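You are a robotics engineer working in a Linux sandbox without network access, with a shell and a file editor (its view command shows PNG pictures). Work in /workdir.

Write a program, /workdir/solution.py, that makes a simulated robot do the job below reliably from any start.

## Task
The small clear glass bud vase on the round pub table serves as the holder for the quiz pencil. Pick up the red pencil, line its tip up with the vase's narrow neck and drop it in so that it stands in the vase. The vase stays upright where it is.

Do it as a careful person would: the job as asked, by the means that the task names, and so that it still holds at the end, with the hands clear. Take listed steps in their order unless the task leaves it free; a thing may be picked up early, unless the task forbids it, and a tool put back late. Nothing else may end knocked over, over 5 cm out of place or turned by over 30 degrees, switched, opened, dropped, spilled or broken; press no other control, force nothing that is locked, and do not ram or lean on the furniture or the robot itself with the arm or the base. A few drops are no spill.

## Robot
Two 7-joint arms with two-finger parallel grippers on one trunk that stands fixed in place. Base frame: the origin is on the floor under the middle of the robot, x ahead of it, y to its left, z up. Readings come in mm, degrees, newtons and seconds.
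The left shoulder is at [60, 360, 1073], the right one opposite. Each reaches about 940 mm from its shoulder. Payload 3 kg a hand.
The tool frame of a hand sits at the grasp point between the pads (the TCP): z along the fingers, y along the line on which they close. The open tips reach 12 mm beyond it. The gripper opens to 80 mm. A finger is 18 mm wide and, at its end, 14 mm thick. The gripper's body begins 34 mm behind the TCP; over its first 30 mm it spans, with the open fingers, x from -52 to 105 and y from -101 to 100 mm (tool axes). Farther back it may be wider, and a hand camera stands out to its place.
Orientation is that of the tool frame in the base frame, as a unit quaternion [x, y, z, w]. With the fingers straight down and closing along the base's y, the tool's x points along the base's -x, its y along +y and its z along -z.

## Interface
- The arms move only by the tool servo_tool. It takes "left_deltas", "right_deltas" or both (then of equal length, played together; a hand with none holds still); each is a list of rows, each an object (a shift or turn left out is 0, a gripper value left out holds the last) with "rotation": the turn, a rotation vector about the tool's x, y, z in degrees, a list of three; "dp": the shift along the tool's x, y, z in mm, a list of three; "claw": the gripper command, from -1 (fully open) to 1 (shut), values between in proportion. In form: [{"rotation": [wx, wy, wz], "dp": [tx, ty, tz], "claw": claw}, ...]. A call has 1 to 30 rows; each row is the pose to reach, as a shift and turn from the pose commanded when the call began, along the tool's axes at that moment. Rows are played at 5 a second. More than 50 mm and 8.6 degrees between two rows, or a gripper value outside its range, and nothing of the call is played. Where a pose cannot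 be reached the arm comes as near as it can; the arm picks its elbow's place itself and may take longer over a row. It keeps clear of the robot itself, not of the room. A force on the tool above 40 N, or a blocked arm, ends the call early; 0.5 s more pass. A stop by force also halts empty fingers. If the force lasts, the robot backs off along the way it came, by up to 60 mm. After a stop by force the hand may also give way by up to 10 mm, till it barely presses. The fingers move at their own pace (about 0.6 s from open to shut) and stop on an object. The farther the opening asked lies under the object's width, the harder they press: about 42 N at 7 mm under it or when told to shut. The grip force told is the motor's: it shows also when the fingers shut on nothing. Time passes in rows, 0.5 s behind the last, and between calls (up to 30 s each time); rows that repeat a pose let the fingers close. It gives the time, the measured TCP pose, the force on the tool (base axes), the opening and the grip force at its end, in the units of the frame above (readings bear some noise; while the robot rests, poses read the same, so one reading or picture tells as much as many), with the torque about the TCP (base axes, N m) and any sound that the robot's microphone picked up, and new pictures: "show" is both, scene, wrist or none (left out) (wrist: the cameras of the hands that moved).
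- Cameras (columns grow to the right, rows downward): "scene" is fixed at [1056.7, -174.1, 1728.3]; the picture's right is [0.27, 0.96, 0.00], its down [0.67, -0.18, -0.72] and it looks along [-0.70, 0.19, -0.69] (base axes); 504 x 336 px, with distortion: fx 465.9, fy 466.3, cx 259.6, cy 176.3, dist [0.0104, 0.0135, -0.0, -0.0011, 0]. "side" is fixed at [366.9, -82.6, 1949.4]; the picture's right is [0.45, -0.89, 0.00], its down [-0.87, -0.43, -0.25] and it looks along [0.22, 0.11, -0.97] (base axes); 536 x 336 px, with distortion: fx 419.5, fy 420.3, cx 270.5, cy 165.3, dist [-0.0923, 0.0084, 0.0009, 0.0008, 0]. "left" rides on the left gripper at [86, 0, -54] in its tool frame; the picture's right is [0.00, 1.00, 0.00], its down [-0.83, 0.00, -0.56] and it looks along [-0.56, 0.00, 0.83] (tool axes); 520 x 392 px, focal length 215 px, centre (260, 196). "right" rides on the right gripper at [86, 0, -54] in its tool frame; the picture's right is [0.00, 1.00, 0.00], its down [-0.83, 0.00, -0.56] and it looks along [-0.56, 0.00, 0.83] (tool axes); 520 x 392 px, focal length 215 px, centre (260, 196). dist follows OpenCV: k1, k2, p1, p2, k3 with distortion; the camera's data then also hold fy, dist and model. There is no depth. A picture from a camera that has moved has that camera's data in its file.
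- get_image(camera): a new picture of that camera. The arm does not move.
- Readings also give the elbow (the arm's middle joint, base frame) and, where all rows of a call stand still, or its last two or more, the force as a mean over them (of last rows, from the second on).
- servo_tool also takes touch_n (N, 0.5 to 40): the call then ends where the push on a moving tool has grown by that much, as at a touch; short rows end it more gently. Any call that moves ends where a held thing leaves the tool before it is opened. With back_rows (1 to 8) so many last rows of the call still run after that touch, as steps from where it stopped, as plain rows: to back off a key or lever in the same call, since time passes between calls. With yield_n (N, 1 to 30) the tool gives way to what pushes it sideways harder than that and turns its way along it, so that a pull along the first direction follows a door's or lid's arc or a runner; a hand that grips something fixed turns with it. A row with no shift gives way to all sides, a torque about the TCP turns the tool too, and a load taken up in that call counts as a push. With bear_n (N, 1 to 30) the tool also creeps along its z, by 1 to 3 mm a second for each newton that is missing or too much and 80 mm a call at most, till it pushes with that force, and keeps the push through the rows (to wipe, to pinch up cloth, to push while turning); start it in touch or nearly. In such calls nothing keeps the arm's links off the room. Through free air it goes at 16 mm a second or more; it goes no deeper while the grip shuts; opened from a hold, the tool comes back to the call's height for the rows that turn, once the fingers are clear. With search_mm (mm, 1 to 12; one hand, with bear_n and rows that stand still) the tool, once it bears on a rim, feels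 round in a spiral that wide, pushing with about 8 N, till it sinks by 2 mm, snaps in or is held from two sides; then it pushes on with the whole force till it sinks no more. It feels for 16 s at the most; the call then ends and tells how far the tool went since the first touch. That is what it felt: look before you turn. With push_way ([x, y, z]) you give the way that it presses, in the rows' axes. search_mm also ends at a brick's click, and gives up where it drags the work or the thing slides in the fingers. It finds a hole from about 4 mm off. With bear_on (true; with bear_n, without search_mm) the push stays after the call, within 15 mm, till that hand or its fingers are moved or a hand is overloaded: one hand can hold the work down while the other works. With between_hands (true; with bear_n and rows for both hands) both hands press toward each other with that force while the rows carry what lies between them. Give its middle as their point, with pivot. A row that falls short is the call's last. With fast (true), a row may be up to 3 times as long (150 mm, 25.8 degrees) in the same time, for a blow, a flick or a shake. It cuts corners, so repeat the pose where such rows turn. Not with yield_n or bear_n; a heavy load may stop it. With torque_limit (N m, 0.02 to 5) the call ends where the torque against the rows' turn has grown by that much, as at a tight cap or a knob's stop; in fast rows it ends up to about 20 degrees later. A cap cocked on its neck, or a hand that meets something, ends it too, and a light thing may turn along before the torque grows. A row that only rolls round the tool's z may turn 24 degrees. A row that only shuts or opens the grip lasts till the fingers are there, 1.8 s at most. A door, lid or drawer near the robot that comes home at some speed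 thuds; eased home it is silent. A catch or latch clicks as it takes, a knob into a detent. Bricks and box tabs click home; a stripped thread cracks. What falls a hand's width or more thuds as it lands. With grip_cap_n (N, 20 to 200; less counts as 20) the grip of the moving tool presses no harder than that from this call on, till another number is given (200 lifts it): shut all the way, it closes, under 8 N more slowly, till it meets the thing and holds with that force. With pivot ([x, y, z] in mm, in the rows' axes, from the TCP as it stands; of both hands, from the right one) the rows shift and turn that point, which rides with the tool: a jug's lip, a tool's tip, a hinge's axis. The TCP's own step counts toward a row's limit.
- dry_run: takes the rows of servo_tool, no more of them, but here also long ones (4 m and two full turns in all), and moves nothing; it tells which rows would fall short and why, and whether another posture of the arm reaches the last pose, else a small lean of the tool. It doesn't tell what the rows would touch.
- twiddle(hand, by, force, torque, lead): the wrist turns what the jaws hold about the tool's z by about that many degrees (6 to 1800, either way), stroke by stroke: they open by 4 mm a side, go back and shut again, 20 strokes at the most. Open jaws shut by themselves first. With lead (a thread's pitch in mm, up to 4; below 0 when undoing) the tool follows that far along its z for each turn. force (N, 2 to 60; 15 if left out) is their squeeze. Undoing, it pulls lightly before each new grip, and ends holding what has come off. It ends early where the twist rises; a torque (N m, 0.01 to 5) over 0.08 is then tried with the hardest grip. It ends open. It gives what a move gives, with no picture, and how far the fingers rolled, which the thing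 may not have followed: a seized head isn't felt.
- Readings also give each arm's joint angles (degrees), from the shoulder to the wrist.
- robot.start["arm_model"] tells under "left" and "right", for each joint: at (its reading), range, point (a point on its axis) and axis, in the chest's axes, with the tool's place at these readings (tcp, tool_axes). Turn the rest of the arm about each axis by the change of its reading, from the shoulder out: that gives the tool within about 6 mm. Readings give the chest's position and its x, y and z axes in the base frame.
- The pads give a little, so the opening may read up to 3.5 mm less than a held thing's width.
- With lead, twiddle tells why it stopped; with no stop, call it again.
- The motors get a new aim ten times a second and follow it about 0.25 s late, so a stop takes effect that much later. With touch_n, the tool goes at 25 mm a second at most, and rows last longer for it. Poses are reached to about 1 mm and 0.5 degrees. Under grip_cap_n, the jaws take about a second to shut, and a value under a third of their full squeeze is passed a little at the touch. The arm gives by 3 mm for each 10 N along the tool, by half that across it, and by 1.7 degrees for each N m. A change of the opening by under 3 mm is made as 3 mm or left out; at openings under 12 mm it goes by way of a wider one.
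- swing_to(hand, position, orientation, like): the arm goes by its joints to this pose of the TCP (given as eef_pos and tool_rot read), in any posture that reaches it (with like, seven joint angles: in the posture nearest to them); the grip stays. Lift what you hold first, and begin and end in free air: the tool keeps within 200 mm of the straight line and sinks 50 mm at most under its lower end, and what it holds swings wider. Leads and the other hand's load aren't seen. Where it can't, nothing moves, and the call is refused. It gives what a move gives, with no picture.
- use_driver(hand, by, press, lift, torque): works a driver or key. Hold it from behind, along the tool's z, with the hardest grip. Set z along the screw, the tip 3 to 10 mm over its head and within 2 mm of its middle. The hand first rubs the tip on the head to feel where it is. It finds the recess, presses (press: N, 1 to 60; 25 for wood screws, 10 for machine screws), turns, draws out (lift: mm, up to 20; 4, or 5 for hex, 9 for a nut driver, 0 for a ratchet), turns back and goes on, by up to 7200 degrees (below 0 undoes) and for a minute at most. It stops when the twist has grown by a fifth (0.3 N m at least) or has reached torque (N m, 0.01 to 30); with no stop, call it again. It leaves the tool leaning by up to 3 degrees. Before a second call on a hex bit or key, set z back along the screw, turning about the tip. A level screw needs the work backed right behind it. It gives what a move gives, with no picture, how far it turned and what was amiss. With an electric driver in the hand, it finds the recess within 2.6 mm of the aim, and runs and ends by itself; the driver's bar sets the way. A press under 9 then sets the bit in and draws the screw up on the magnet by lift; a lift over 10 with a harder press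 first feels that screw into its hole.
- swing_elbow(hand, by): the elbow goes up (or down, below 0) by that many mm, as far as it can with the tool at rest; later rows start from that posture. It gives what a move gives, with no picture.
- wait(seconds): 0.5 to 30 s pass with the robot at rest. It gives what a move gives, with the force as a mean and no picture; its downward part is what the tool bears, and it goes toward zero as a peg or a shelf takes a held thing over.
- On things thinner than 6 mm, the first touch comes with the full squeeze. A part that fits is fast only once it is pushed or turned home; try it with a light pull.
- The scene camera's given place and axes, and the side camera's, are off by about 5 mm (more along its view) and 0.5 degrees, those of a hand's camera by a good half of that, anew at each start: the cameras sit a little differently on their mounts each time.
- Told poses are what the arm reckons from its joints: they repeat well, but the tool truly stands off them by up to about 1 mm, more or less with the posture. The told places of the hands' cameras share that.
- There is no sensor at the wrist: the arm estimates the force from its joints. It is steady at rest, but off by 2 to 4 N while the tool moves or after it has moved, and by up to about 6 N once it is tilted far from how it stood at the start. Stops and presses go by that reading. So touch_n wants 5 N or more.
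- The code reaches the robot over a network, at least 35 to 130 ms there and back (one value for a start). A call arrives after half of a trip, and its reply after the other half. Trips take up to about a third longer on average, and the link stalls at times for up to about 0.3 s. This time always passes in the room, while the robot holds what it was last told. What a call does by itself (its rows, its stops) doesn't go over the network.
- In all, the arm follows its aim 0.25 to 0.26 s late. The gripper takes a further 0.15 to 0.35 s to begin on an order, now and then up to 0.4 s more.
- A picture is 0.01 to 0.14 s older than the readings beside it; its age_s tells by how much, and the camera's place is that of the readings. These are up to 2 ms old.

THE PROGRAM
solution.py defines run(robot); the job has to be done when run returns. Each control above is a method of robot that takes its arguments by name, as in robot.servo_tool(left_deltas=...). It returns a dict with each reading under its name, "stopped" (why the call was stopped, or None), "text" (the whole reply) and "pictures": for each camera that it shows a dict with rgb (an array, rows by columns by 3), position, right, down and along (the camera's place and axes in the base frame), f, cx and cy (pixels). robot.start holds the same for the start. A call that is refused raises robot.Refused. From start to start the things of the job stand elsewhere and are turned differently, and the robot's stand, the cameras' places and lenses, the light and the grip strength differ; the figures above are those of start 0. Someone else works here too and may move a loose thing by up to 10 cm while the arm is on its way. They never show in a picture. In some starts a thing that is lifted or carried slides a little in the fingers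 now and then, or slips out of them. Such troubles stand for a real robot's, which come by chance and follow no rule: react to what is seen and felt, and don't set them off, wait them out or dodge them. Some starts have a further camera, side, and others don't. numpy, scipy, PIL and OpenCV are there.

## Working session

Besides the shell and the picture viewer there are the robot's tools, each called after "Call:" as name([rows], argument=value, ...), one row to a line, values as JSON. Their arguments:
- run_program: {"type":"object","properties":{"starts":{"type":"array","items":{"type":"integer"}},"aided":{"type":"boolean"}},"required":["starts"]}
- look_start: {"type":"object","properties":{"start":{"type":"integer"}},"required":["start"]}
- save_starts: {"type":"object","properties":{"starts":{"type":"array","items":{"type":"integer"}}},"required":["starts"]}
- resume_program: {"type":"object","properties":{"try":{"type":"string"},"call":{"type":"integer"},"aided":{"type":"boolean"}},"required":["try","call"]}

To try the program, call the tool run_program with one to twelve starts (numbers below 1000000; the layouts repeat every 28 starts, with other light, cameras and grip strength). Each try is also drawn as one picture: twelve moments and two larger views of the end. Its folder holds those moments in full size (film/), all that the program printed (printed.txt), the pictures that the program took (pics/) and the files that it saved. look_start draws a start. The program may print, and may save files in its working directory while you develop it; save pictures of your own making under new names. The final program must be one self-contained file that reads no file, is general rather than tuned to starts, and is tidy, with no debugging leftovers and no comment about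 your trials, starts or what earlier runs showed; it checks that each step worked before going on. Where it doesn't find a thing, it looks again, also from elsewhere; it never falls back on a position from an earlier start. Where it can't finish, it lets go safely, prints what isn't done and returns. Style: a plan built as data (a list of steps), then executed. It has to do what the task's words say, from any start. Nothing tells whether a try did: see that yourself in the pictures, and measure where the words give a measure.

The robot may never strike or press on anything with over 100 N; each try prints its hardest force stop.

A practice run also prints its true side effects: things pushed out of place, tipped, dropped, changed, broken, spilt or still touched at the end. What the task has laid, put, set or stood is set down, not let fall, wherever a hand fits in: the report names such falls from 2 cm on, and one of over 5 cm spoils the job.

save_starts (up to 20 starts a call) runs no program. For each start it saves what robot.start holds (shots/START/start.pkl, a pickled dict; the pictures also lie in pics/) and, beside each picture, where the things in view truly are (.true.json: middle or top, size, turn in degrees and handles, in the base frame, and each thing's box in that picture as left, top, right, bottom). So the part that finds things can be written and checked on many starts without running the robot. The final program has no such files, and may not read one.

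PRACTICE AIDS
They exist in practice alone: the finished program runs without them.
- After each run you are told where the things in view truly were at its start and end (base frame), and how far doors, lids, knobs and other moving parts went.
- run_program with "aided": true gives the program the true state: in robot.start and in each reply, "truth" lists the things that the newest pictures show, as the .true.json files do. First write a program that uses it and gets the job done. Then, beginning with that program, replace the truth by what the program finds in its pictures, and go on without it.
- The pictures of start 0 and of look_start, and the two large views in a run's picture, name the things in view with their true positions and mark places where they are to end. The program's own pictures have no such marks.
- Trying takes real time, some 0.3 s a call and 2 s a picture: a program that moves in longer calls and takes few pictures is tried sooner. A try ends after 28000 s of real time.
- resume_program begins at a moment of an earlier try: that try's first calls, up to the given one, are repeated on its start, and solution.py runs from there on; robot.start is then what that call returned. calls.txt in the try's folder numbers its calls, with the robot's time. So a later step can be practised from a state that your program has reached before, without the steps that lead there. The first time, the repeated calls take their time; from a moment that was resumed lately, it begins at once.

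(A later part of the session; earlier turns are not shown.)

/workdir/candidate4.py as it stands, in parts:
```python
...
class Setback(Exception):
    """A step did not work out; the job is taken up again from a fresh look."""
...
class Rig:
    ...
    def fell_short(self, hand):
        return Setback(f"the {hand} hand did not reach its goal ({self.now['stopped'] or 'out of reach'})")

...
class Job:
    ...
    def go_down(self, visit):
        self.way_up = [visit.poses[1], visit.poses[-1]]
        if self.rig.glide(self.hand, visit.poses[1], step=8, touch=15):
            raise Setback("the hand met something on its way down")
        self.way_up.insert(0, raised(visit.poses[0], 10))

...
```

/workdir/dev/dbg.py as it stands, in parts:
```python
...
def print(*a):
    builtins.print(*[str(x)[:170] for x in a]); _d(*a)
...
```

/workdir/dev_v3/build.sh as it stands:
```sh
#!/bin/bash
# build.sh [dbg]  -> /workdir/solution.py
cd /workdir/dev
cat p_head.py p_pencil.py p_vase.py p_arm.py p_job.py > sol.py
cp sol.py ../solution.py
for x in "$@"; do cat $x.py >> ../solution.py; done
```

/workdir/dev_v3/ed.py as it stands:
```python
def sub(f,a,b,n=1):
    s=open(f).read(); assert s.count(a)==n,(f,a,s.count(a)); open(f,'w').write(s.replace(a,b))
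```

```bash
cd /workdir/dev; python3 - <<'EOF'
from ed import sub
sub('p_job.py','''            raise Setback("the hand met something on its way down")
''','''            raise self.rig.fell_short(self.hand)
''')
EOF
sh build.sh; cd ..; cp solution.py candidate5.py; python3 -c "import ast;ast.parse(open('solution.py').read())"; awk 'length>120' solution.py; diff candidate4.py candidate5.py
```

```text
1078c1078
<             raise Setback("the hand met something on its way down")
---
>             raise self.rig.fell_short(self.hand)
```

Call:
run_program(starts=[428,429,430,431,432,433,434,435,436,437,438,439])

```text
start 428: the program ran to its end; ended at 145 s after 75 calls; force stops 0; side effects: none; picture: runs/036_start428/film.png
truly, at the start (base frame, mm): pencil middle [619.0, -95.0, 1070.0], turned -136.0 degrees; bud vase top [571.0, -44.0, 1078.0], turned 173.0 degrees; bud vase middle [571.0, -44.0, 1141.0], turned 173.0 degrees; marker middle [827.0, -304.0, 1075.0], turned -135.0 degrees
truly, at the end (base frame, mm): pencil middle [569.0, -45.0, 1164.0], turned -149.0 degrees; bud vase top [571.0, -44.0, 1078.0], turned 173.0 degrees; bud vase middle [571.0, -44.0, 1141.0], turned 173.0 degrees
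Done: the pencil stands in the vase.

start 429: the program ran to its end; ended at 217 s after 121 calls; force stops 0; side effects: none; picture: runs/036_start429/film.png
truly, at the start (base frame, mm): pencil middle [627.0, 216.0, 1070.0], turned 30.0 degrees; bud vase top [806.0, -68.0, 1078.0], turned 27.0 degrees; marker middle [757.0, -233.0, 1075.0], turned -135.0 degrees
truly, at the end (base frame, mm): pencil middle [806.0, -68.0, 1164.0], turned 55.0 degrees; bud vase top [806.0, -68.0, 1078.0], turned 27.0 degrees
Could not pick up the pencil: the left hand did not reach its goal (stopped in row 4 (left hand): the held thing left the tool; the commanded pose is now the measured one)
Done: the pencil stands in the vase.

start 430: the program ran to its end; ended at 249 s after 121 calls; force stops 0; side effects: none; picture: runs/036_start430/film.png
truly, at the start (base frame, mm): pencil middle [747.0, 103.0, 1070.0], turned -92.0 degrees; bud vase top [856.0, -34.0, 1078.0], turned 102.0 degrees
truly, at the end (base frame, mm): pencil middle [855.0, -34.0, 1164.0], turned 116.0 degrees; bud vase top [856.0, -35.0, 1078.0], turned 102.0 degrees
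Done: the pencil stands in the vase.

start 431: the program ran to its end; ended at 198 s after 113 calls; force stops 0; side effects: none; picture: runs/036_start431/film.png
truly, at the start (base frame, mm): pencil middle [582.0, 204.0, 1070.0], turned -62.0 degrees; bud vase top [569.0, 57.0, 1078.0], turned -63.0 degrees; bud vase middle [569.0, 57.0, 1141.0], turned -63.0 degrees; marker middle [757.0, -233.0, 1075.0], turned -135.0 degrees
truly, at the end (base frame, mm): pencil middle [569.0, 57.0, 1164.0], turned 119.0 degrees; bud vase top [569.0, 57.0, 1078.0], turned -63.0 degrees; bud vase middle [569.0, 57.0, 1141.0], turned -63.0 degrees
Could not pick up the pencil: the pencil is not seen where it lay
Done: the pencil stands in the vase.

start 432: the program ran to its end; ended at 178 s after 93 calls; force stops 0; side effects: none; picture: runs/036_start432/film.png
truly, at the start (base frame, mm): pencil middle [390.0, 136.0, 1070.0], turned -67.0 degrees; bud vase top [636.0, -135.0, 1078.0], turned -111.0 degrees; marker middle [580.0, -198.0, 1075.0], turned -135.0 degrees; bud vase middle [636.0, -135.0, 1141.0], turned -111.0 degrees
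truly, at the end (base frame, mm): pencil middle [636.0, -136.0, 1165.0], turned 73.0 degrees; bud vase top [636.0, -135.0, 1078.0], turned -111.0 degrees; marker middle [583.0, -195.0, 1074.0], turned -135.0 degrees; bud vase middle [636.0, -135.0, 1141.0], turned -111.0 degrees
Could not pick up the pencil: the pencil is not seen where it lay
Done: the pencil stands in the vase.

start 433: the program ran to its end; ended at 209 s after 111 calls; force stops 0; side effects: none; picture: runs/036_start433/film.png
truly, at the start (base frame, mm): pencil middle [663.0, 35.0, 1070.0], turned 51.0 degrees; bud vase top [676.0, -95.0, 1078.0], turned 84.0 degrees; bud vase middle [676.0, -95.0, 1141.0], turned 84.0 degrees
truly, at the end (base frame, mm): pencil middle [676.0, -94.0, 1164.0], turned 25.0 degrees; bud vase top [676.0, -95.0, 1078.0], turned 84.0 degrees
Could not lay the pencil where its eraser end can be taken: the pencil is not seen where it lay
Done: the pencil stands in the vase.

start 434: the program ran to its end; ended at 143 s after 72 calls; force stops 0; side effects: none; picture: runs/036_start434/film.png
truly, at the start (base frame, mm): pencil middle [489.0, -61.0, 1070.0], turned 37.0 degrees; bud vase top [675.0, -122.0, 1078.0], turned 153.0 degrees; bud vase middle [675.0, -122.0, 1141.0], turned 153.0 degrees; marker middle [792.0, -340.0, 1075.0], turned -135.0 degrees
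truly, at the end (base frame, mm): pencil middle [675.0, -123.0, 1164.0], turned -140.0 degrees; bud vase top [675.0, -122.0, 1078.0], turned 153.0 degrees
Done: the pencil stands in the vase.

start 435: the program ran to its end; ended at 154 s after 74 calls; force stops 0; side effects: none; picture: runs/036_start435/film.png
truly, at the start (base frame, mm): pencil middle [645.0, -41.0, 1070.0], turned 29.0 degrees; bud vase top [824.0, -85.0, 1078.0], turned 111.0 degrees; bud vase middle [824.0, -85.0, 1141.0], turned 111.0 degrees
truly, at the end (base frame, mm): pencil middle [823.0, -85.0, 1164.0], turned -129.0 degrees; bud vase top [824.0, -85.0, 1078.0], turned 111.0 degrees
Done: the pencil stands in the vase.

start 436: the program ran to its end; ended at 158 s after 75 calls; force stops 0; side effects: none; picture: runs/036_start436/film.png
truly, at the start (base frame, mm): pencil middle [615.0, 167.0, 1070.0], turned 98.0 degrees
truly, at the end (base frame, mm): pencil middle [861.0, 106.0, 1164.0], turned 150.0 degrees; bud vase top [861.0, 105.0, 1078.0], turned 20.0 degrees
Done: the pencil stands in the vase.

start 437: the program ran to its end; ended at 146 s after 75 calls; force stops 0; side effects: none; picture: runs/036_start437/film.png
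truly, at the start (base frame, mm): pencil middle [723.0, 14.0, 1070.0], turned 151.0 degrees; bud vase top [663.0, -109.0, 1078.0], turned -6.0 degrees; bud vase middle [663.0, -109.0, 1141.0], turned -6.0 degrees
truly, at the end (base frame, mm): pencil middle [663.0, -109.0, 1164.0], turned -138.0 degrees; bud vase top [663.0, -109.0, 1078.0], turned -6.0 degrees
Done: the pencil stands in the vase.

start 438: the program ran to its end; ended at 311 s after 175 calls; force stops 0; side effects: none; picture: runs/036_start438/film.png
truly, at the start (base frame, mm): pencil middle [738.0, -33.0, 1070.0], turned 129.0 degrees; bud vase top [673.0, -110.0, 1078.0], turned -69.0 degrees; bud vase middle [673.0, -110.0, 1141.0], turned -69.0 degrees; marker middle [827.0, -233.0, 1075.0], turned -135.0 degrees
truly, at the end (base frame, mm): pencil middle [673.0, -110.0, 1164.0], turned 19.0 degrees; bud vase top [673.0, -110.0, 1078.0], turned -69.0 degrees
Could not lay the pencil where its eraser end can be taken: the pencil is not seen where it lay
Could not lay the pencil where its eraser end can be taken: the left hand did not reach its goal (stopped in row 6 (left hand): the held thing left the tool; the commanded pose is now the measured one)
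Could not lay the pencil where its eraser end can be taken: the left hand did not reach its goal (stopped in row 11 (left hand): the held thing left the tool; the commanded pose is now the measured one)
Done: the pencil stands in the vase.

start 439: the program ran to its end; ended at 182 s after 96 calls; force stops 0; side effects: none; picture: runs/036_start439/film.png
truly, at the start (base frame, mm): pencil middle [594.0, -10.0, 1070.0], turned -67.0 degrees; bud vase top [798.0, -81.0, 1078.0], turned 6.0 degrees; bud vase middle [798.0, -81.0, 1141.0], turned 6.0 degrees; marker middle [827.0, -233.0, 1075.0], turned -135.0 degrees
truly, at the end (base frame, mm): pencil middle [798.0, -82.0, 1164.0], turned 15.0 degrees; bud vase top [798.0, -81.0, 1078.0], turned 6.0 degrees
Could not pick up the pencil: the pencil is not seen where it lay
Done: the pencil stands in the vase.
```

Call:
run_program(starts=[440,441,442,443,444,445,446,447,448,449,450,451])

```text
start 440: the program ran to its end; ended at 169 s after 92 calls; force stops 0; side effects: none; picture: runs/037_start440/film.png
truly, at the start (base frame, mm): pencil middle [545.0, 152.0, 1070.0], turned 140.0 degrees; bud vase top [674.0, -25.0, 1078.0], turned 130.0 degrees; bud vase middle [674.0, -25.0, 1141.0], turned 130.0 degrees; marker middle [757.0, -233.0, 1075.0], turned -135.0 degrees
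truly, at the end (base frame, mm): pencil middle [673.0, -25.0, 1165.0], turned 20.0 degrees; bud vase top [674.0, -25.0, 1078.0], turned 130.0 degrees
Could not pick up the pencil: the pencil is not seen where it lay
Done: the pencil stands in the vase.

start 441: the program ran to its end; ended at 140 s after 72 calls; force stops 0; side effects: none; picture: runs/037_start441/film.png
truly, at the start (base frame, mm): pencil middle [648.0, -140.0, 1070.0], turned 16.0 degrees; bud vase top [790.0, -57.0, 1078.0], turned -60.0 degrees; marker middle [792.0, -340.0, 1075.0], turned -135.0 degrees
truly, at the end (base frame, mm): pencil middle [790.0, -58.0, 1164.0], turned -42.0 degrees; bud vase top [790.0, -57.0, 1078.0], turned -60.0 degrees
Done: the pencil stands in the vase.

start 442: the program ran to its end; ended at 145 s after 71 calls; force stops 0; side effects: none; picture: runs/037_start442/film.png
truly, at the start (base frame, mm): pencil middle [513.0, -125.0, 1070.0], turned -34.0 degrees; bud vase top [848.0, -177.0, 1078.0], turned 167.0 degrees; marker middle [792.0, -339.0, 1075.0], turned -135.0 degrees
truly, at the end (base frame, mm): pencil middle [847.0, -177.0, 1164.0], turned -142.0 degrees; bud vase top [848.0, -177.0, 1078.0], turned 167.0 degrees
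Done: the pencil stands in the vase.

start 443: the program ran to its end; ended at 146 s after 71 calls; force stops 0; side effects: none; picture: runs/037_start443/film.png
truly, at the start (base frame, mm): pencil middle [671.0, 135.0, 1070.0], turned 30.0 degrees; bud vase top [572.0, 28.0, 1078.0], turned 129.0 degrees; bud vase middle [572.0, 28.0, 1141.0], turned 129.0 degrees
truly, at the end (base frame, mm): pencil middle [572.0, 28.0, 1165.0], turned 157.0 degrees; bud vase top [572.0, 28.0, 1078.0], turned 129.0 degrees
Done: the pencil stands in the vase.

start 444: the program ran to its end; ended at 144 s after 75 calls; force stops 0; side effects: none; picture: runs/037_start444/film.png
truly, at the start (base frame, mm): pencil middle [621.0, 116.0, 1070.0], turned -104.0 degrees; bud vase top [689.0, -16.0, 1078.0], turned -142.0 degrees; bud vase middle [689.0, -16.0, 1141.0], turned -142.0 degrees; marker middle [792.0, -269.0, 1075.0], turned -135.0 degrees
truly, at the end (base frame, mm): pencil middle [689.0, -15.0, 1164.0], turned -47.0 degrees; bud vase top [689.0, -16.0, 1078.0], turned -142.0 degrees
Done: the pencil stands in the vase.

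start 445: the program ran to its end; ended at 148 s after 74 calls; force stops 0; side effects: none; picture: runs/037_start445/film.png
truly, at the start (base frame, mm): pencil middle [612.0, 178.0, 1070.0], turned 109.0 degrees; bud vase top [816.0, -88.0, 1078.0], turned -78.0 degrees; marker middle [721.0, -269.0, 1075.0], turned -135.0 degrees; bud vase middle [816.0, -88.0, 1141.0], turned -78.0 degrees
truly, at the end (base frame, mm): pencil middle [815.0, -88.0, 1164.0], turned 92.0 degrees; bud vase top [816.0, -88.0, 1078.0], turned -78.0 degrees; marker middle [717.0, -273.0, 1074.0], turned -135.0 degrees
Done: the pencil stands in the vase.

start 446: the program ran to its end; ended at 148 s after 75 calls; force stops 0; side effects: none; picture: runs/037_start446/film.png
truly, at the start (base frame, mm): pencil middle [556.0, 87.0, 1070.0], turned 38.0 degrees; bud vase top [651.0, -211.0, 1078.0], turned -126.0 degrees; bud vase middle [651.0, -211.0, 1141.0], turned -126.0 degrees; marker middle [757.0, -304.0, 1075.0], turned -135.0 degrees
truly, at the end (base frame, mm): pencil middle [650.0, -211.0, 1165.0], turned 20.0 degrees; bud vase top [651.0, -211.0, 1078.0], turned -126.0 degrees; bud vase middle [651.0, -211.0, 1141.0], turned -126.0 degrees
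Done: the pencil stands in the vase.

start 447: the program ran to its end; ended at 188 s after 98 calls; force stops 0; side effects: none; picture: runs/037_start447/film.png
truly, at the start (base frame, mm): pencil middle [816.0, 21.0, 1070.0], turned 28.0 degrees; bud vase top [674.0, -141.0, 1078.0], turned 110.0 degrees; bud vase middle [674.0, -141.0, 1141.0], turned 110.0 degrees; marker middle [757.0, -304.0, 1075.0], turned -135.0 degrees
truly, at the end (base frame, mm): pencil middle [673.0, -141.0, 1164.0], turned 5.0 degrees; bud vase top [674.0, -141.0, 1078.0], turned 110.0 degrees; bud vase middle [674.0, -141.0, 1141.0], turned 110.0 degrees
Could not pick up the pencil: the pencil is not seen where it lay
Done: the pencil stands in the vase.

start 448: the program ran to its end; ended at 202 s after 112 calls; force stops 0; side effects: none; picture: runs/037_start448/film.png
truly, at the start (base frame, mm): pencil middle [628.0, 139.0, 1070.0], turned 170.0 degrees; bud vase top [634.0, -143.0, 1078.0], turned 96.0 degrees; bud vase middle [634.0, -143.0, 1141.0], turned 96.0 degrees; marker middle [721.0, -269.0, 1075.0], turned -135.0 degrees
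truly, at the end (base frame, mm): pencil middle [634.0, -142.0, 1164.0], turned -147.0 degrees; bud vase top [634.0, -143.0, 1078.0], turned 96.0 degrees; bud vase middle [634.0, -143.0, 1141.0], turned 96.0 degrees
Could not pick up the pencil: the pencil is not in the fingers
Done: the pencil stands in the vase.

start 449: the program ran to its end; ended at 156 s after 79 calls; force stops 0; side effects: none; picture: runs/037_start449/film.png
truly, at the start (base frame, mm): pencil middle [584.0, -49.0, 1070.0], turned 162.0 degrees; bud vase top [782.0, 76.0, 1078.0], turned -97.0 degrees; marker middle [792.0, -198.0, 1075.0], turned -135.0 degrees; bud vase middle [782.0, 76.0, 1141.0], turned -97.0 degrees
truly, at the end (base frame, mm): pencil middle [782.0, 75.0, 1164.0], turned 179.0 degrees; bud vase top [782.0, 76.0, 1078.0], turned -97.0 degrees
Done: the pencil stands in the vase.

start 450: the program ran to its end; ended at 180 s after 98 calls; force stops 0; side effects: none; picture: runs/037_start450/film.png
truly, at the start (base frame, mm): pencil middle [696.0, -64.0, 1070.0], turned -59.0 degrees; bud vase top [547.0, -6.0, 1078.0], turned 63.0 degrees; bud vase middle [547.0, -6.0, 1141.0], turned 63.0 degrees
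truly, at the end (base frame, mm): pencil middle [547.0, -7.0, 1164.0], turned 178.0 degrees; bud vase top [547.0, -6.0, 1078.0], turned 63.0 degrees
Could not pick up the pencil: the pencil is not seen where it lay
Done: the pencil stands in the vase.

start 451: the program ran to its end; ended at 137 s after 68 calls; force stops 0; side effects: none; picture: runs/037_start451/film.png
truly, at the start (base frame, mm): pencil middle [539.0, 47.0, 1070.0], turned 87.0 degrees; bud vase top [718.0, -52.0, 1078.0], turned -32.0 degrees; bud vase middle [718.0, -52.0, 1141.0], turned -32.0 degrees
truly, at the end (base frame, mm): pencil middle [719.0, -51.0, 1164.0], turned -95.0 degrees; bud vase top [718.0, -52.0, 1078.0], turned -32.0 degrees
Done: the pencil stands in the vase.
```

Call:
run_program(starts=[452,453,454,455,456,457,458,459,460,461,462,463])

```text
start 452: the program ran to its end; ended at 182 s after 100 calls; force stops 0; side effects: none; picture: runs/038_start452/film.png
truly, at the start (base frame, mm): pencil middle [644.0, -47.0, 1070.0], turned -101.0 degrees; bud vase top [816.0, -6.0, 1078.0], turned 71.0 degrees
truly, at the end (base frame, mm): pencil middle [815.0, -5.0, 1165.0], turned -42.0 degrees; bud vase top [816.0, -6.0, 1078.0], turned 71.0 degrees
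Could not pick up the pencil: the pencil is not seen where it lay
Done: the pencil stands in the vase.

start 453: the program ran to its end; ended at 235 s after 123 calls; force stops 0; side effects: none; picture: runs/038_start453/film.png
truly, at the start (base frame, mm): pencil middle [662.0, 185.0, 1070.0], turned 123.0 degrees; bud vase top [635.0, 83.0, 1078.0], turned 69.0 degrees; bud vase middle [635.0, 83.0, 1141.0], turned 69.0 degrees; marker middle [757.0, -304.0, 1075.0], turned -135.0 degrees
truly, at the end (base frame, mm): pencil middle [636.0, 83.0, 1165.0], turned 79.0 degrees; bud vase top [635.0, 83.0, 1078.0], turned 69.0 degrees
Could not pick up the pencil: the right hand did not reach its goal (stopped in row 4 (right hand): the held thing left the tool; the commanded pose is now the measured one)
Done: the pencil stands in the vase.

start 454: the program ran to its end; ended at 282 s after 153 calls; force stops 0; side effects: none; picture: runs/038_start454/film.png
truly, at the start (base frame, mm): pencil middle [823.0, 42.0, 1070.0], turned 121.0 degrees; bud vase top [858.0, -112.0, 1078.0], turned -64.0 degrees; marker middle [827.0, -304.0, 1075.0], turned -135.0 degrees
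truly, at the end (base frame, mm): pencil middle [858.0, -114.0, 1164.0], turned 30.0 degrees; bud vase top [858.0, -113.0, 1078.0], turned -65.0 degrees
Done: the pencil stands in the vase.

start 455: the program ran to its end; ended at 143 s after 72 calls; force stops 0; side effects: none; picture: runs/038_start455/film.png
truly, at the start (base frame, mm): pencil middle [527.0, 43.0, 1070.0], turned -18.0 degrees; bud vase top [798.0, 21.0, 1078.0], turned -158.0 degrees; marker middle [757.0, -304.0, 1075.0], turned -135.0 degrees
truly, at the end (base frame, mm): pencil middle [798.0, 21.0, 1165.0], turned 19.0 degrees; bud vase top [798.0, 21.0, 1078.0], turned -158.0 degrees
Done: the pencil stands in the vase.

start 456: the program ran to its end; ended at 179 s after 97 calls; force stops 0; side effects: none; picture: runs/038_start456/film.png
truly, at the start (base frame, mm): pencil middle [619.0, -95.0, 1070.0], turned -136.0 degrees; bud vase top [571.0, -45.0, 1078.0], turned 173.0 degrees; bud vase middle [571.0, -45.0, 1141.0], turned 173.0 degrees; marker middle [827.0, -304.0, 1075.0], turned -135.0 degrees
truly, at the end (base frame, mm): pencil middle [571.0, -44.0, 1164.0], turned -22.0 degrees; bud vase top [571.0, -45.0, 1078.0], turned 173.0 degrees
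Could not pick up the pencil: the pencil is not seen where it lay
Done: the pencil stands in the vase.

start 457: the program ran to its end; ended at 145 s after 76 calls; force stops 0; side effects: none; picture: runs/038_start457/film.png
truly, at the start (base frame, mm): pencil middle [627.0, 216.0, 1070.0], turned 30.0 degrees; bud vase top [806.0, -68.0, 1078.0], turned 27.0 degrees; marker middle [757.0, -233.0, 1075.0], turned -135.0 degrees; bud vase middle [806.0, -68.0, 1141.0], turned 27.0 degrees
truly, at the end (base frame, mm): pencil middle [807.0, -68.0, 1165.0], turned -172.0 degrees; bud vase top [806.0, -68.0, 1078.0], turned 27.0 degrees
Done: the pencil stands in the vase.

start 458: the program ran to its end; ended at 304 s after 168 calls; force stops 0; side effects: none; picture: runs/038_start458/film.png
truly, at the start (base frame, mm): pencil middle [747.0, 103.0, 1070.0], turned -92.0 degrees; bud vase top [856.0, -35.0, 1078.0], turned 102.0 degrees
truly, at the end (base frame, mm): pencil middle [856.0, -35.0, 1164.0], turned -17.0 degrees; bud vase top [856.0, -35.0, 1078.0], turned 102.0 degrees
Could not pick up the pencil: the right hand did not reach its goal (stopped in row 6 (right hand): the held thing left the tool; the commanded pose is now the measured one)
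Could not pick up the pencil: the right hand did not reach its goal (stopped in row 7 (right hand): the held thing left the tool; the commanded pose is now the measured one)
Done: the pencil stands in the vase.

start 459: the program ran to its end; ended at 164 s after 89 calls; force stops 0; side effects: none; picture: runs/038_start459/film.png
truly, at the start (base frame, mm): pencil middle [582.0, 204.0, 1070.0], turned -62.0 degrees; bud vase top [569.0, 57.0, 1078.0], turned -63.0 degrees; bud vase middle [569.0, 57.0, 1141.0], turned -63.0 degrees; marker middle [757.0, -233.0, 1075.0], turned -135.0 degrees
truly, at the end (base frame, mm): pencil middle [568.0, 57.0, 1165.0], turned -4.0 degrees; bud vase top [569.0, 57.0, 1078.0], turned -63.0 degrees; bud vase middle [569.0, 57.0, 1141.0], turned -63.0 degrees
Could not pick up the pencil: the pencil is not seen where it lay
Done: the pencil stands in the vase.

start 460: the program ran to its end; ended at 142 s after 70 calls; force stops 0; side effects: none; picture: runs/038_start460/film.png
truly, at the start (base frame, mm): pencil middle [390.0, 137.0, 1070.0], turned -67.0 degrees; bud vase top [636.0, -135.0, 1078.0], turned -111.0 degrees; marker middle [580.0, -198.0, 1075.0], turned -135.0 degrees; bud vase middle [636.0, -135.0, 1141.0], turned -111.0 degrees
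truly, at the end (base frame, mm): pencil middle [635.0, -134.0, 1164.0], turned 86.0 degrees; bud vase top [636.0, -135.0, 1078.0], turned -111.0 degrees; marker middle [583.0, -195.0, 1074.0], turned -135.0 degrees; bud vase middle [636.0, -135.0, 1141.0], turned -111.0 degrees
Done: the pencil stands in the vase.

start 461: the program ran to its end; ended at 187 s after 106 calls; force stops 0; side effects: none; picture: runs/038_start461/film.png
truly, at the start (base frame, mm): pencil middle [663.0, 35.0, 1070.0], turned 51.0 degrees; bud vase top [676.0, -95.0, 1078.0], turned 84.0 degrees; bud vase middle [676.0, -95.0, 1141.0], turned 84.0 degrees; marker middle [792.0, -198.0, 1075.0], turned -135.0 degrees
truly, at the end (base frame, mm): pencil middle [676.0, -95.0, 1165.0], turned 58.0 degrees; bud vase top [676.0, -95.0, 1078.0], turned 84.0 degrees
Could not lay the pencil where its eraser end can be taken: the pencil is not seen where it lay
Done: the pencil stands in the vase.

start 462: the program ran to its end; ended at 142 s after 77 calls; force stops 0; side effects: none; picture: runs/038_start462/film.png
truly, at the start (base frame, mm): pencil middle [489.0, -61.0, 1070.0], turned 37.0 degrees; bud vase top [675.0, -121.0, 1078.0], turned 153.0 degrees; bud vase middle [675.0, -121.0, 1141.0], turned 153.0 degrees; marker middle [792.0, -339.0, 1075.0], turned -135.0 degrees
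truly, at the end (base frame, mm): pencil middle [674.0, -122.0, 1164.0], turned -56.0 degrees; bud vase top [675.0, -121.0, 1078.0], turned 153.0 degrees
Done: the pencil stands in the vase.

start 463: the program ran to its end; ended at 142 s after 73 calls; force stops 0; side effects: none; picture: runs/038_start463/film.png
truly, at the start (base frame, mm): pencil middle [645.0, -41.0, 1070.0], turned 29.0 degrees; bud vase top [824.0, -86.0, 1078.0], turned 111.0 degrees; marker middle [792.0, -269.0, 1075.0], turned -135.0 degrees; bud vase middle [824.0, -86.0, 1141.0], turned 111.0 degrees
truly, at the end (base frame, mm): pencil middle [824.0, -85.0, 1164.0], turned -4.0 degrees; bud vase top [824.0, -86.0, 1078.0], turned 111.0 degrees
Done: the pencil stands in the vase.
```

```bash
cd /workdir; awk '{printf "%s:%s:%s ", $1,$2,substr($4,1,2)}' runs/038_start454/calls.txt; echo; ls runs/038_start454/pics | grep png | tr '\n' ' '
```

```text
1:2.1:sw 2:4.2:sw 3:6.0:sw 4:7.2:wa 5:7.2:ge 6:8.7:sw 7:11.1:sw 8:12.2:wa 9:12.3:ge 10:13.6:sw 11:15.3:sw 12:16.5:wa 13:16.6:ge 14:18.5:sw 15:19.8:sw 16:21.0:wa 17:21.1:ge 18:23.0:sw 19:26.4:sw 20:27.6:wa 21:27.6:ge 22:29.7:sw 23:32.8:sw 24:34.0:wa 25:34.0:ge 26:36.2:sw 27:67.8:sw 28:70.0:sw 29:71.7:sw 30:72.8:wa 31:72.9:ge 32:74.8:sw 33:76.0:wa 34:76.1:ge 35:85.5:se 36:88.1:sw 37:90.0:sw 38:92.4:sw 39:96.0:sw 40:97.2:wa 41:97.5:ge 42:104.5:se 43:104.6:ge 44:106.0:se 45:107.9:se 46:108.0:ge 47:109.8:se 48:110.8:se 49:111.8:se 50:114.6:se 51:117.7:sw 52:119.5:sw 53:121.2:sw 54:123.9:sw 55:125.5:sw 56:126.7:wa 57:126.7:ge 58:133.8:se 59:136.9:se 60:138.2:se 61:140.0:se 62:140.9:se 63:141.9:se 64:144.5:se 65:146.3:se 66:148.5:sw 67:150.6:sw 68:152.8:sw 69:160.3:se 70:160.3:ge 71:162.5:se 72:164.5:se 73:164.6:ge 74:166.2:se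 75:167.2:se 76:168.3:se 77:171.1:se 78:176.4:se 79:178.8:sw 80:180.6:se 81:182.8:sw 82:184.1:wa 83:184.2:ge 84:186.0:sw 85:187.2:wa 86:187.2:ge 87:187.5:ge 88:189.8:se 89:190.6:sw 90:191.7:wa 91:191.8:ge 92:193.6:sw 93:194.8:wa 94:194.9:ge 95:195.1:ge 96:196.2:se 97:197.0:sw 98:198.2:wa 99:198.3:ge 100:200.1:sw 101:201.3:wa 102:201.4:ge 103:201.7:ge 104:202.7:se 105:204.5:se 106:206.5:se 107:207.3:sw 108:208.5:wa 109:208.6:ge 110:210.4:sw 111:211.6:wa 112:211.7:ge 113:212.8:se 114:216.6:se 115:217.6:se 116:218.6:se 117:220.4:se 118:221.4:se 119:222.4:se 120:224.1:se 121:225.1:se 122:226.1:se 123:227.8:se 124:228.8:se 125:229.8:se 126:231.6:se 127:232.5:se 128:233.5:se 129:235.3:se 130:236.3:se 131:237.4:se 132:239.2:se 133:240.2:se 134:241.2:se 135:245.8:se 136:246.8:se 137:253.4:se 138:257.2:se 139:258.8:se 140:263.8:se 141:266.1:sw 142:268.5:sw 143:270.6:sw 144:272.8:sw 145:274.0:wa 146:274.1:ge 147:275.9:sw 148:277.1:wa 149:277.2:ge 150:278.1:sw 151:279.9:sw 152:281.9:sw 
000_left.png 000_right.png 000_scene.png 000_side.png 006_left.png 011_right.png 016_left.png 020_right.png 025_left.png 030_right.png 039_right.png 042_right.png 051_right.png 055_left.png 058_left.png 072_right.png 089_right.png 092_right.png 105_left.png 108_left.png 109_scene.png 113_left.png 116_left.png 117_scene.png 121_left.png 124_left.png 125_scene.png 131_left.png 134_left.png 173_right.png 176_right.png 
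```

View /workdir/runs/038_start454/film.png

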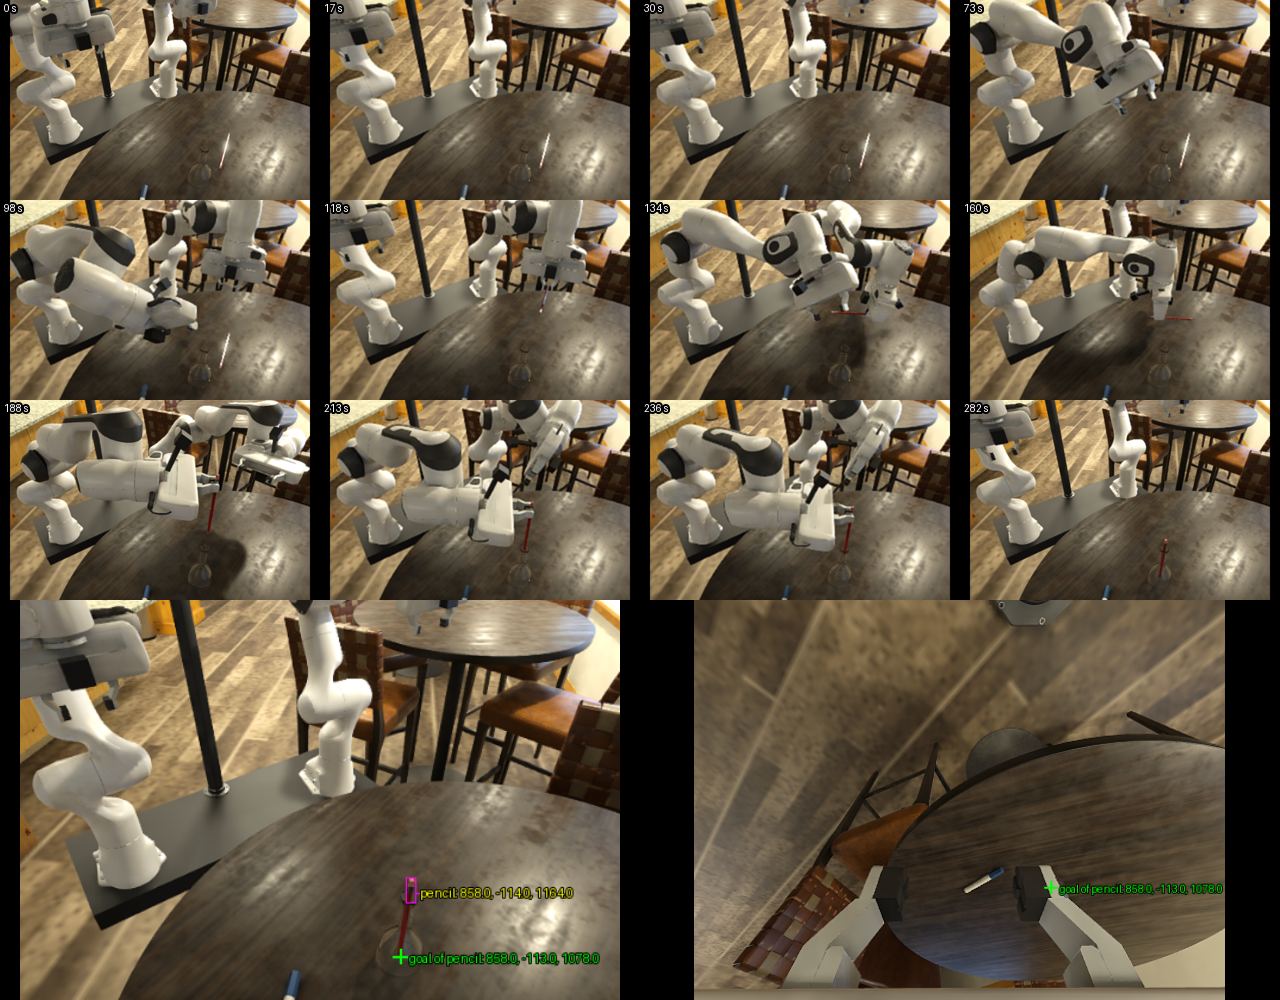

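```bash
cd /workdir; cmp solution.py candidate5.py && echo same; grep -n "#" solution.py | grep -v -- "-----" | cut -c1-135; grep -n "open(\|print(\|truth\|import " solution.py; python3 - <<'EOF'
import ast,re
src=open('/workdir/solution.py').read(); t=ast.parse(src)
names=[n.name for n in ast.walk(t) if isinstance(n,(ast.FunctionDef,ast.ClassDef))]+[x.id for n in t.body if isinstance(n,ast.Assign) for x in ast.walk(n.targets[0]) if isinstance(x,ast.Name)]
print('unused:',[n for n in names if len(re.findall(r'\b'+n+r'\b',src))<2])
EOF
```

```text
same
20:# The pencil, in mm from its middle toward its tip.
24:# The vase: (height, outer radius) of its wall, its lip and its inner floor.
30:# The hand, in its tool frame: its camera, and balls (x, y, z, radius) that cover it.
39:APPROACH = 30.0         # height of the look before the fingers go down to the table
40:HOVER = 26.0            # height of the tip over the lip while it is lined up
41:LAST_DROP = 6.0         # what is left for the pencil to fall when the fingers open
43:         (190, -25), (190, 25))  # ways up from the table: how far toward the shoulder, and by what angle aside
44:GRID_STEP = 3.0         # spacing of the places on the table that are tried for the vase
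45:TABLE_DOUBT = 32.0      # how far off the table's height may be while only wide pictures tell it
46:LIP_MATCH = 0.085       # how clearly the vase's outline has to show in a close picture
47:CLEAR_LEAD = 0.3        # by how much, over all pictures, the vase's place has to beat any other
50:LOOSE, HELD, RELEASED, STANDING = "loose", "held", "released", "standing"  # what the pencil is
55:Visit = namedtuple("Visit", "hand grip held poses joints")  # a way between the table and the free air above
58:# A grip tells where along the pencil the fingers are, whether the camera is on the tip's side, how far the tool
59:# leans along the pencil, and how far the jaws turn it on the table as they shut. The first set lets the pencil go
60:# into the vase; the others only serve to lay it somewhere handier.
481:        evidence[shown] = np.minimum(parts, 0.3).mean(1).clip(0)  # a few strong edges do not make a vase
522:    smooth = cv2.GaussianBlur(match.reshape(len(steps), -1), (0, 0), 3)  # the glass shows as several lines
575:        self.low[3] = 34  # short of the stretched elbow
643:FOREARM_ON, BODY = slice(4, None), slice(4, 10 + len(HAND_BALLS))  # BODY leaves out fingers and pencil
835:            self.now = self.robot.wait(seconds=0.6)  # a picture is older than its pose, so the arm has to be still
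861:        self.hand = None            # the hand that last went for the pencil
862:        self.pick = None            # the visit by which the pencil is to be taken for the vase
863:        self.watch = None           # the other hand's two postures for lining up
864:        self.way_up = []            # the poses that lead the hand back into free air, while it is down
865:        self.misses = Counter()     # how often each hand's grip has failed to get the pencil
1123:            above = self.touch_table(goal)  # None where the pencil's end juts over the table's edge
1180:            rig.glide(self.hand, raised(rig.pose(self.hand), 1))  # any higher, a caught tip may lift the vase
1277:        self.rig.glide(self.hand, self.upright_at(-LIP_HEIGHT), step=2, touch=8)  # a touch now is the vase's floor
8:import itertools
9:from collections import Counter, namedtuple
11:import cv2
12:import numpy as np
13:from scipy.spatial.transform import Rotation
1350:                print(f"Could not {step.name}: {trouble}")
1360:            print("Done: the pencil stands in the vase.")
1365:    print(f"Not done: could not {undone}.")
unused: ['run']
```

Call:
run_program(starts=[464,465,466,467,468,469,470,471,472,473,474,475])

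```text
start 464: the program ran to its end; ended at 210 s after 124 calls; force stops 0; side effects: none; picture: runs/039_start464/film.png
truly, at the start (base frame, mm): pencil middle [615.0, 167.0, 1070.0], turned 98.0 degrees; bud vase top [861.0, 105.0, 1078.0], turned 20.0 degrees; marker middle [827.0, -233.0, 1075.0], turned -135.0 degrees
truly, at the end (base frame, mm): pencil middle [860.0, 105.0, 1164.0], turned 82.0 degrees; bud vase top [861.0, 105.0, 1078.0], turned 20.0 degrees
Could not pick up the pencil: the pencil is not in the fingers
Done: the pencil stands in the vase.

start 465: the program ran to its end; ended at 146 s after 74 calls; force stops 0; side effects: none; picture: runs/039_start465/film.png
truly, at the start (base frame, mm): pencil middle [723.0, 13.0, 1070.0], turned 151.0 degrees; bud vase top [663.0, -110.0, 1078.0], turned -6.0 degrees; bud vase middle [663.0, -110.0, 1141.0], turned -6.0 degrees
truly, at the end (base frame, mm): pencil middle [663.0, -110.0, 1164.0], turned -127.0 degrees; bud vase top [663.0, -110.0, 1078.0], turned -6.0 degrees
Done: the pencil stands in the vase.

start 466: the program ran to its end; ended at 191 s after 99 calls; force stops 0; side effects: none; picture: runs/039_start466/film.png
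truly, at the start (base frame, mm): pencil middle [738.0, -33.0, 1070.0], turned 129.0 degrees; bud vase top [673.0, -110.0, 1078.0], turned -69.0 degrees; bud vase middle [673.0, -110.0, 1141.0], turned -69.0 degrees
truly, at the end (base frame, mm): pencil middle [673.0, -110.0, 1165.0], turned -30.0 degrees; bud vase top [673.0, -110.0, 1078.0], turned -69.0 degrees
Done: the pencil stands in the vase.

start 467: the program ran to its end; ended at 207 s after 109 calls; force stops 0; side effects: none; picture: runs/039_start467/film.png
truly, at the start (base frame, mm): pencil middle [594.0, -10.0, 1070.0], turned -67.0 degrees; bud vase top [798.0, -81.0, 1078.0], turned 5.0 degrees; bud vase middle [798.0, -81.0, 1141.0], turned 5.0 degrees; marker middle [827.0, -233.0, 1075.0], turned -135.0 degrees
truly, at the end (base frame, mm): pencil middle [799.0, -82.0, 1164.0], turned -159.0 degrees; bud vase top [798.0, -81.0, 1078.0], turned 6.0 degrees
Could not pick up the pencil: the pencil is not seen where it lay
Done: the pencil stands in the vase.

start 468: the program ran to its end; ended at 141 s after 71 calls; force stops 0; side effects: none; picture: runs/039_start468/film.png
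truly, at the start (base frame, mm): pencil middle [545.0, 152.0, 1070.0], turned 140.0 degrees; bud vase top [674.0, -25.0, 1078.0], turned 130.0 degrees; marker middle [757.0, -233.0, 1075.0], turned -135.0 degrees; bud vase middle [674.0, -25.0, 1141.0], turned 130.0 degrees
truly, at the end (base frame, mm): pencil middle [674.0, -26.0, 1165.0], turned 91.0 degrees; bud vase top [674.0, -25.0, 1078.0], turned 130.0 degrees
Done: the pencil stands in the vase.

start 469: the program ran to its end; ended at 169 s after 97 calls; force stops 0; side effects: none; picture: runs/039_start469/film.png
truly, at the start (base frame, mm): pencil middle [648.0, -140.0, 1070.0], turned 16.0 degrees; bud vase top [790.0, -57.0, 1078.0], turned -60.0 degrees; marker middle [792.0, -340.0, 1075.0], turned -135.0 degrees; bud vase middle [790.0, -57.0, 1141.0], turned -60.0 degrees
truly, at the end (base frame, mm): pencil middle [790.0, -58.0, 1164.0], turned 86.0 degrees; bud vase top [790.0, -57.0, 1078.0], turned -60.0 degrees
Could not pick up the pencil: the pencil is not seen where it lay
Done: the pencil stands in the vase.

start 470: the program ran to its end; ended at 176 s after 100 calls; force stops 0; side effects: none; picture: runs/039_start470/film.png
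truly, at the start (base frame, mm): pencil middle [513.0, -125.0, 1070.0], turned -35.0 degrees; bud vase top [848.0, -177.0, 1078.0], turned 167.0 degrees; marker middle [792.0, -340.0, 1075.0], turned -135.0 degrees
truly, at the end (base frame, mm): pencil middle [848.0, -178.0, 1165.0], turned 147.0 degrees; bud vase top [848.0, -177.0, 1078.0], turned 167.0 degrees
Could not pick up the pencil: the pencil is not seen where it lay
Done: the pencil stands in the vase.

start 471: the program ran to its end; ended at 137 s after 78 calls; force stops 0; side effects: none; picture: runs/039_start471/film.png
truly, at the start (base frame, mm): pencil middle [671.0, 135.0, 1070.0], turned 30.0 degrees; bud vase top [572.0, 28.0, 1078.0], turned 129.0 degrees; bud vase middle [572.0, 28.0, 1141.0], turned 129.0 degrees
truly, at the end (base frame, mm): pencil middle [572.0, 28.0, 1164.0], turned 146.0 degrees; bud vase top [572.0, 28.0, 1078.0], turned 129.0 degrees
Done: the pencil stands in the vase.

start 472: the program ran to its end; ended at 149 s after 81 calls; force stops 0; side effects: none; picture: runs/039_start472/film.png
truly, at the start (base frame, mm): pencil middle [621.0, 116.0, 1070.0], turned -104.0 degrees; bud vase top [689.0, -16.0, 1078.0], turned -142.0 degrees; bud vase middle [689.0, -16.0, 1141.0], turned -142.0 degrees; marker middle [792.0, -269.0, 1075.0], turned -135.0 degrees
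truly, at the end (base frame, mm): pencil middle [689.0, -16.0, 1164.0], turned -143.0 degrees; bud vase top [689.0, -16.0, 1078.0], turned -142.0 degrees
Done: the pencil stands in the vase.

start 473: the program ran to its end; ended at 154 s after 90 calls; force stops 0; side effects: none; picture: runs/039_start473/film.png
truly, at the start (base frame, mm): pencil middle [612.0, 178.0, 1070.0], turned 109.0 degrees; bud vase top [816.0, -88.0, 1078.0], turned -78.0 degrees; marker middle [721.0, -269.0, 1075.0], turned -135.0 degrees; bud vase middle [816.0, -88.0, 1141.0], turned -78.0 degrees
truly, at the end (base frame, mm): pencil middle [817.0, -86.0, 1164.0], turned 174.0 degrees; bud vase top [816.0, -88.0, 1078.0], turned -78.0 degrees; marker middle [717.0, -273.0, 1074.0], turned -135.0 degrees
Done: the pencil stands in the vase.

start 474: the program ran to its end; ended at 140 s after 70 calls; force stops 0; side effects: none; picture: runs/039_start474/film.png
truly, at the start (base frame, mm): pencil middle [556.0, 87.0, 1070.0], turned 38.0 degrees; bud vase top [651.0, -211.0, 1078.0], turned -126.0 degrees; bud vase middle [651.0, -211.0, 1141.0], turned -126.0 degrees
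truly, at the end (base frame, mm): pencil middle [651.0, -211.0, 1165.0], turned 87.0 degrees; bud vase top [651.0, -211.0, 1078.0], turned -126.0 degrees; bud vase middle [651.0, -211.0, 1141.0], turned -126.0 degrees
Done: the pencil stands in the vase.

start 475: the program ran to its end; ended at 185 s after 108 calls; force stops 0; side effects: none; picture: runs/039_start475/film.png
truly, at the start (base frame, mm): pencil middle [816.0, 21.0, 1070.0], turned 28.0 degrees; bud vase top [674.0, -141.0, 1078.0], turned 110.0 degrees; bud vase middle [674.0, -141.0, 1141.0], turned 110.0 degrees
truly, at the end (base frame, mm): pencil middle [674.0, -142.0, 1164.0], turned -172.0 degrees; bud vase top [674.0, -141.0, 1078.0], turned 110.0 degrees; bud vase middle [674.0, -141.0, 1141.0], turned 110.0 degrees
Could not pick up the pencil: the pencil is not seen where it lay
Done: the pencil stands in the vase.
```

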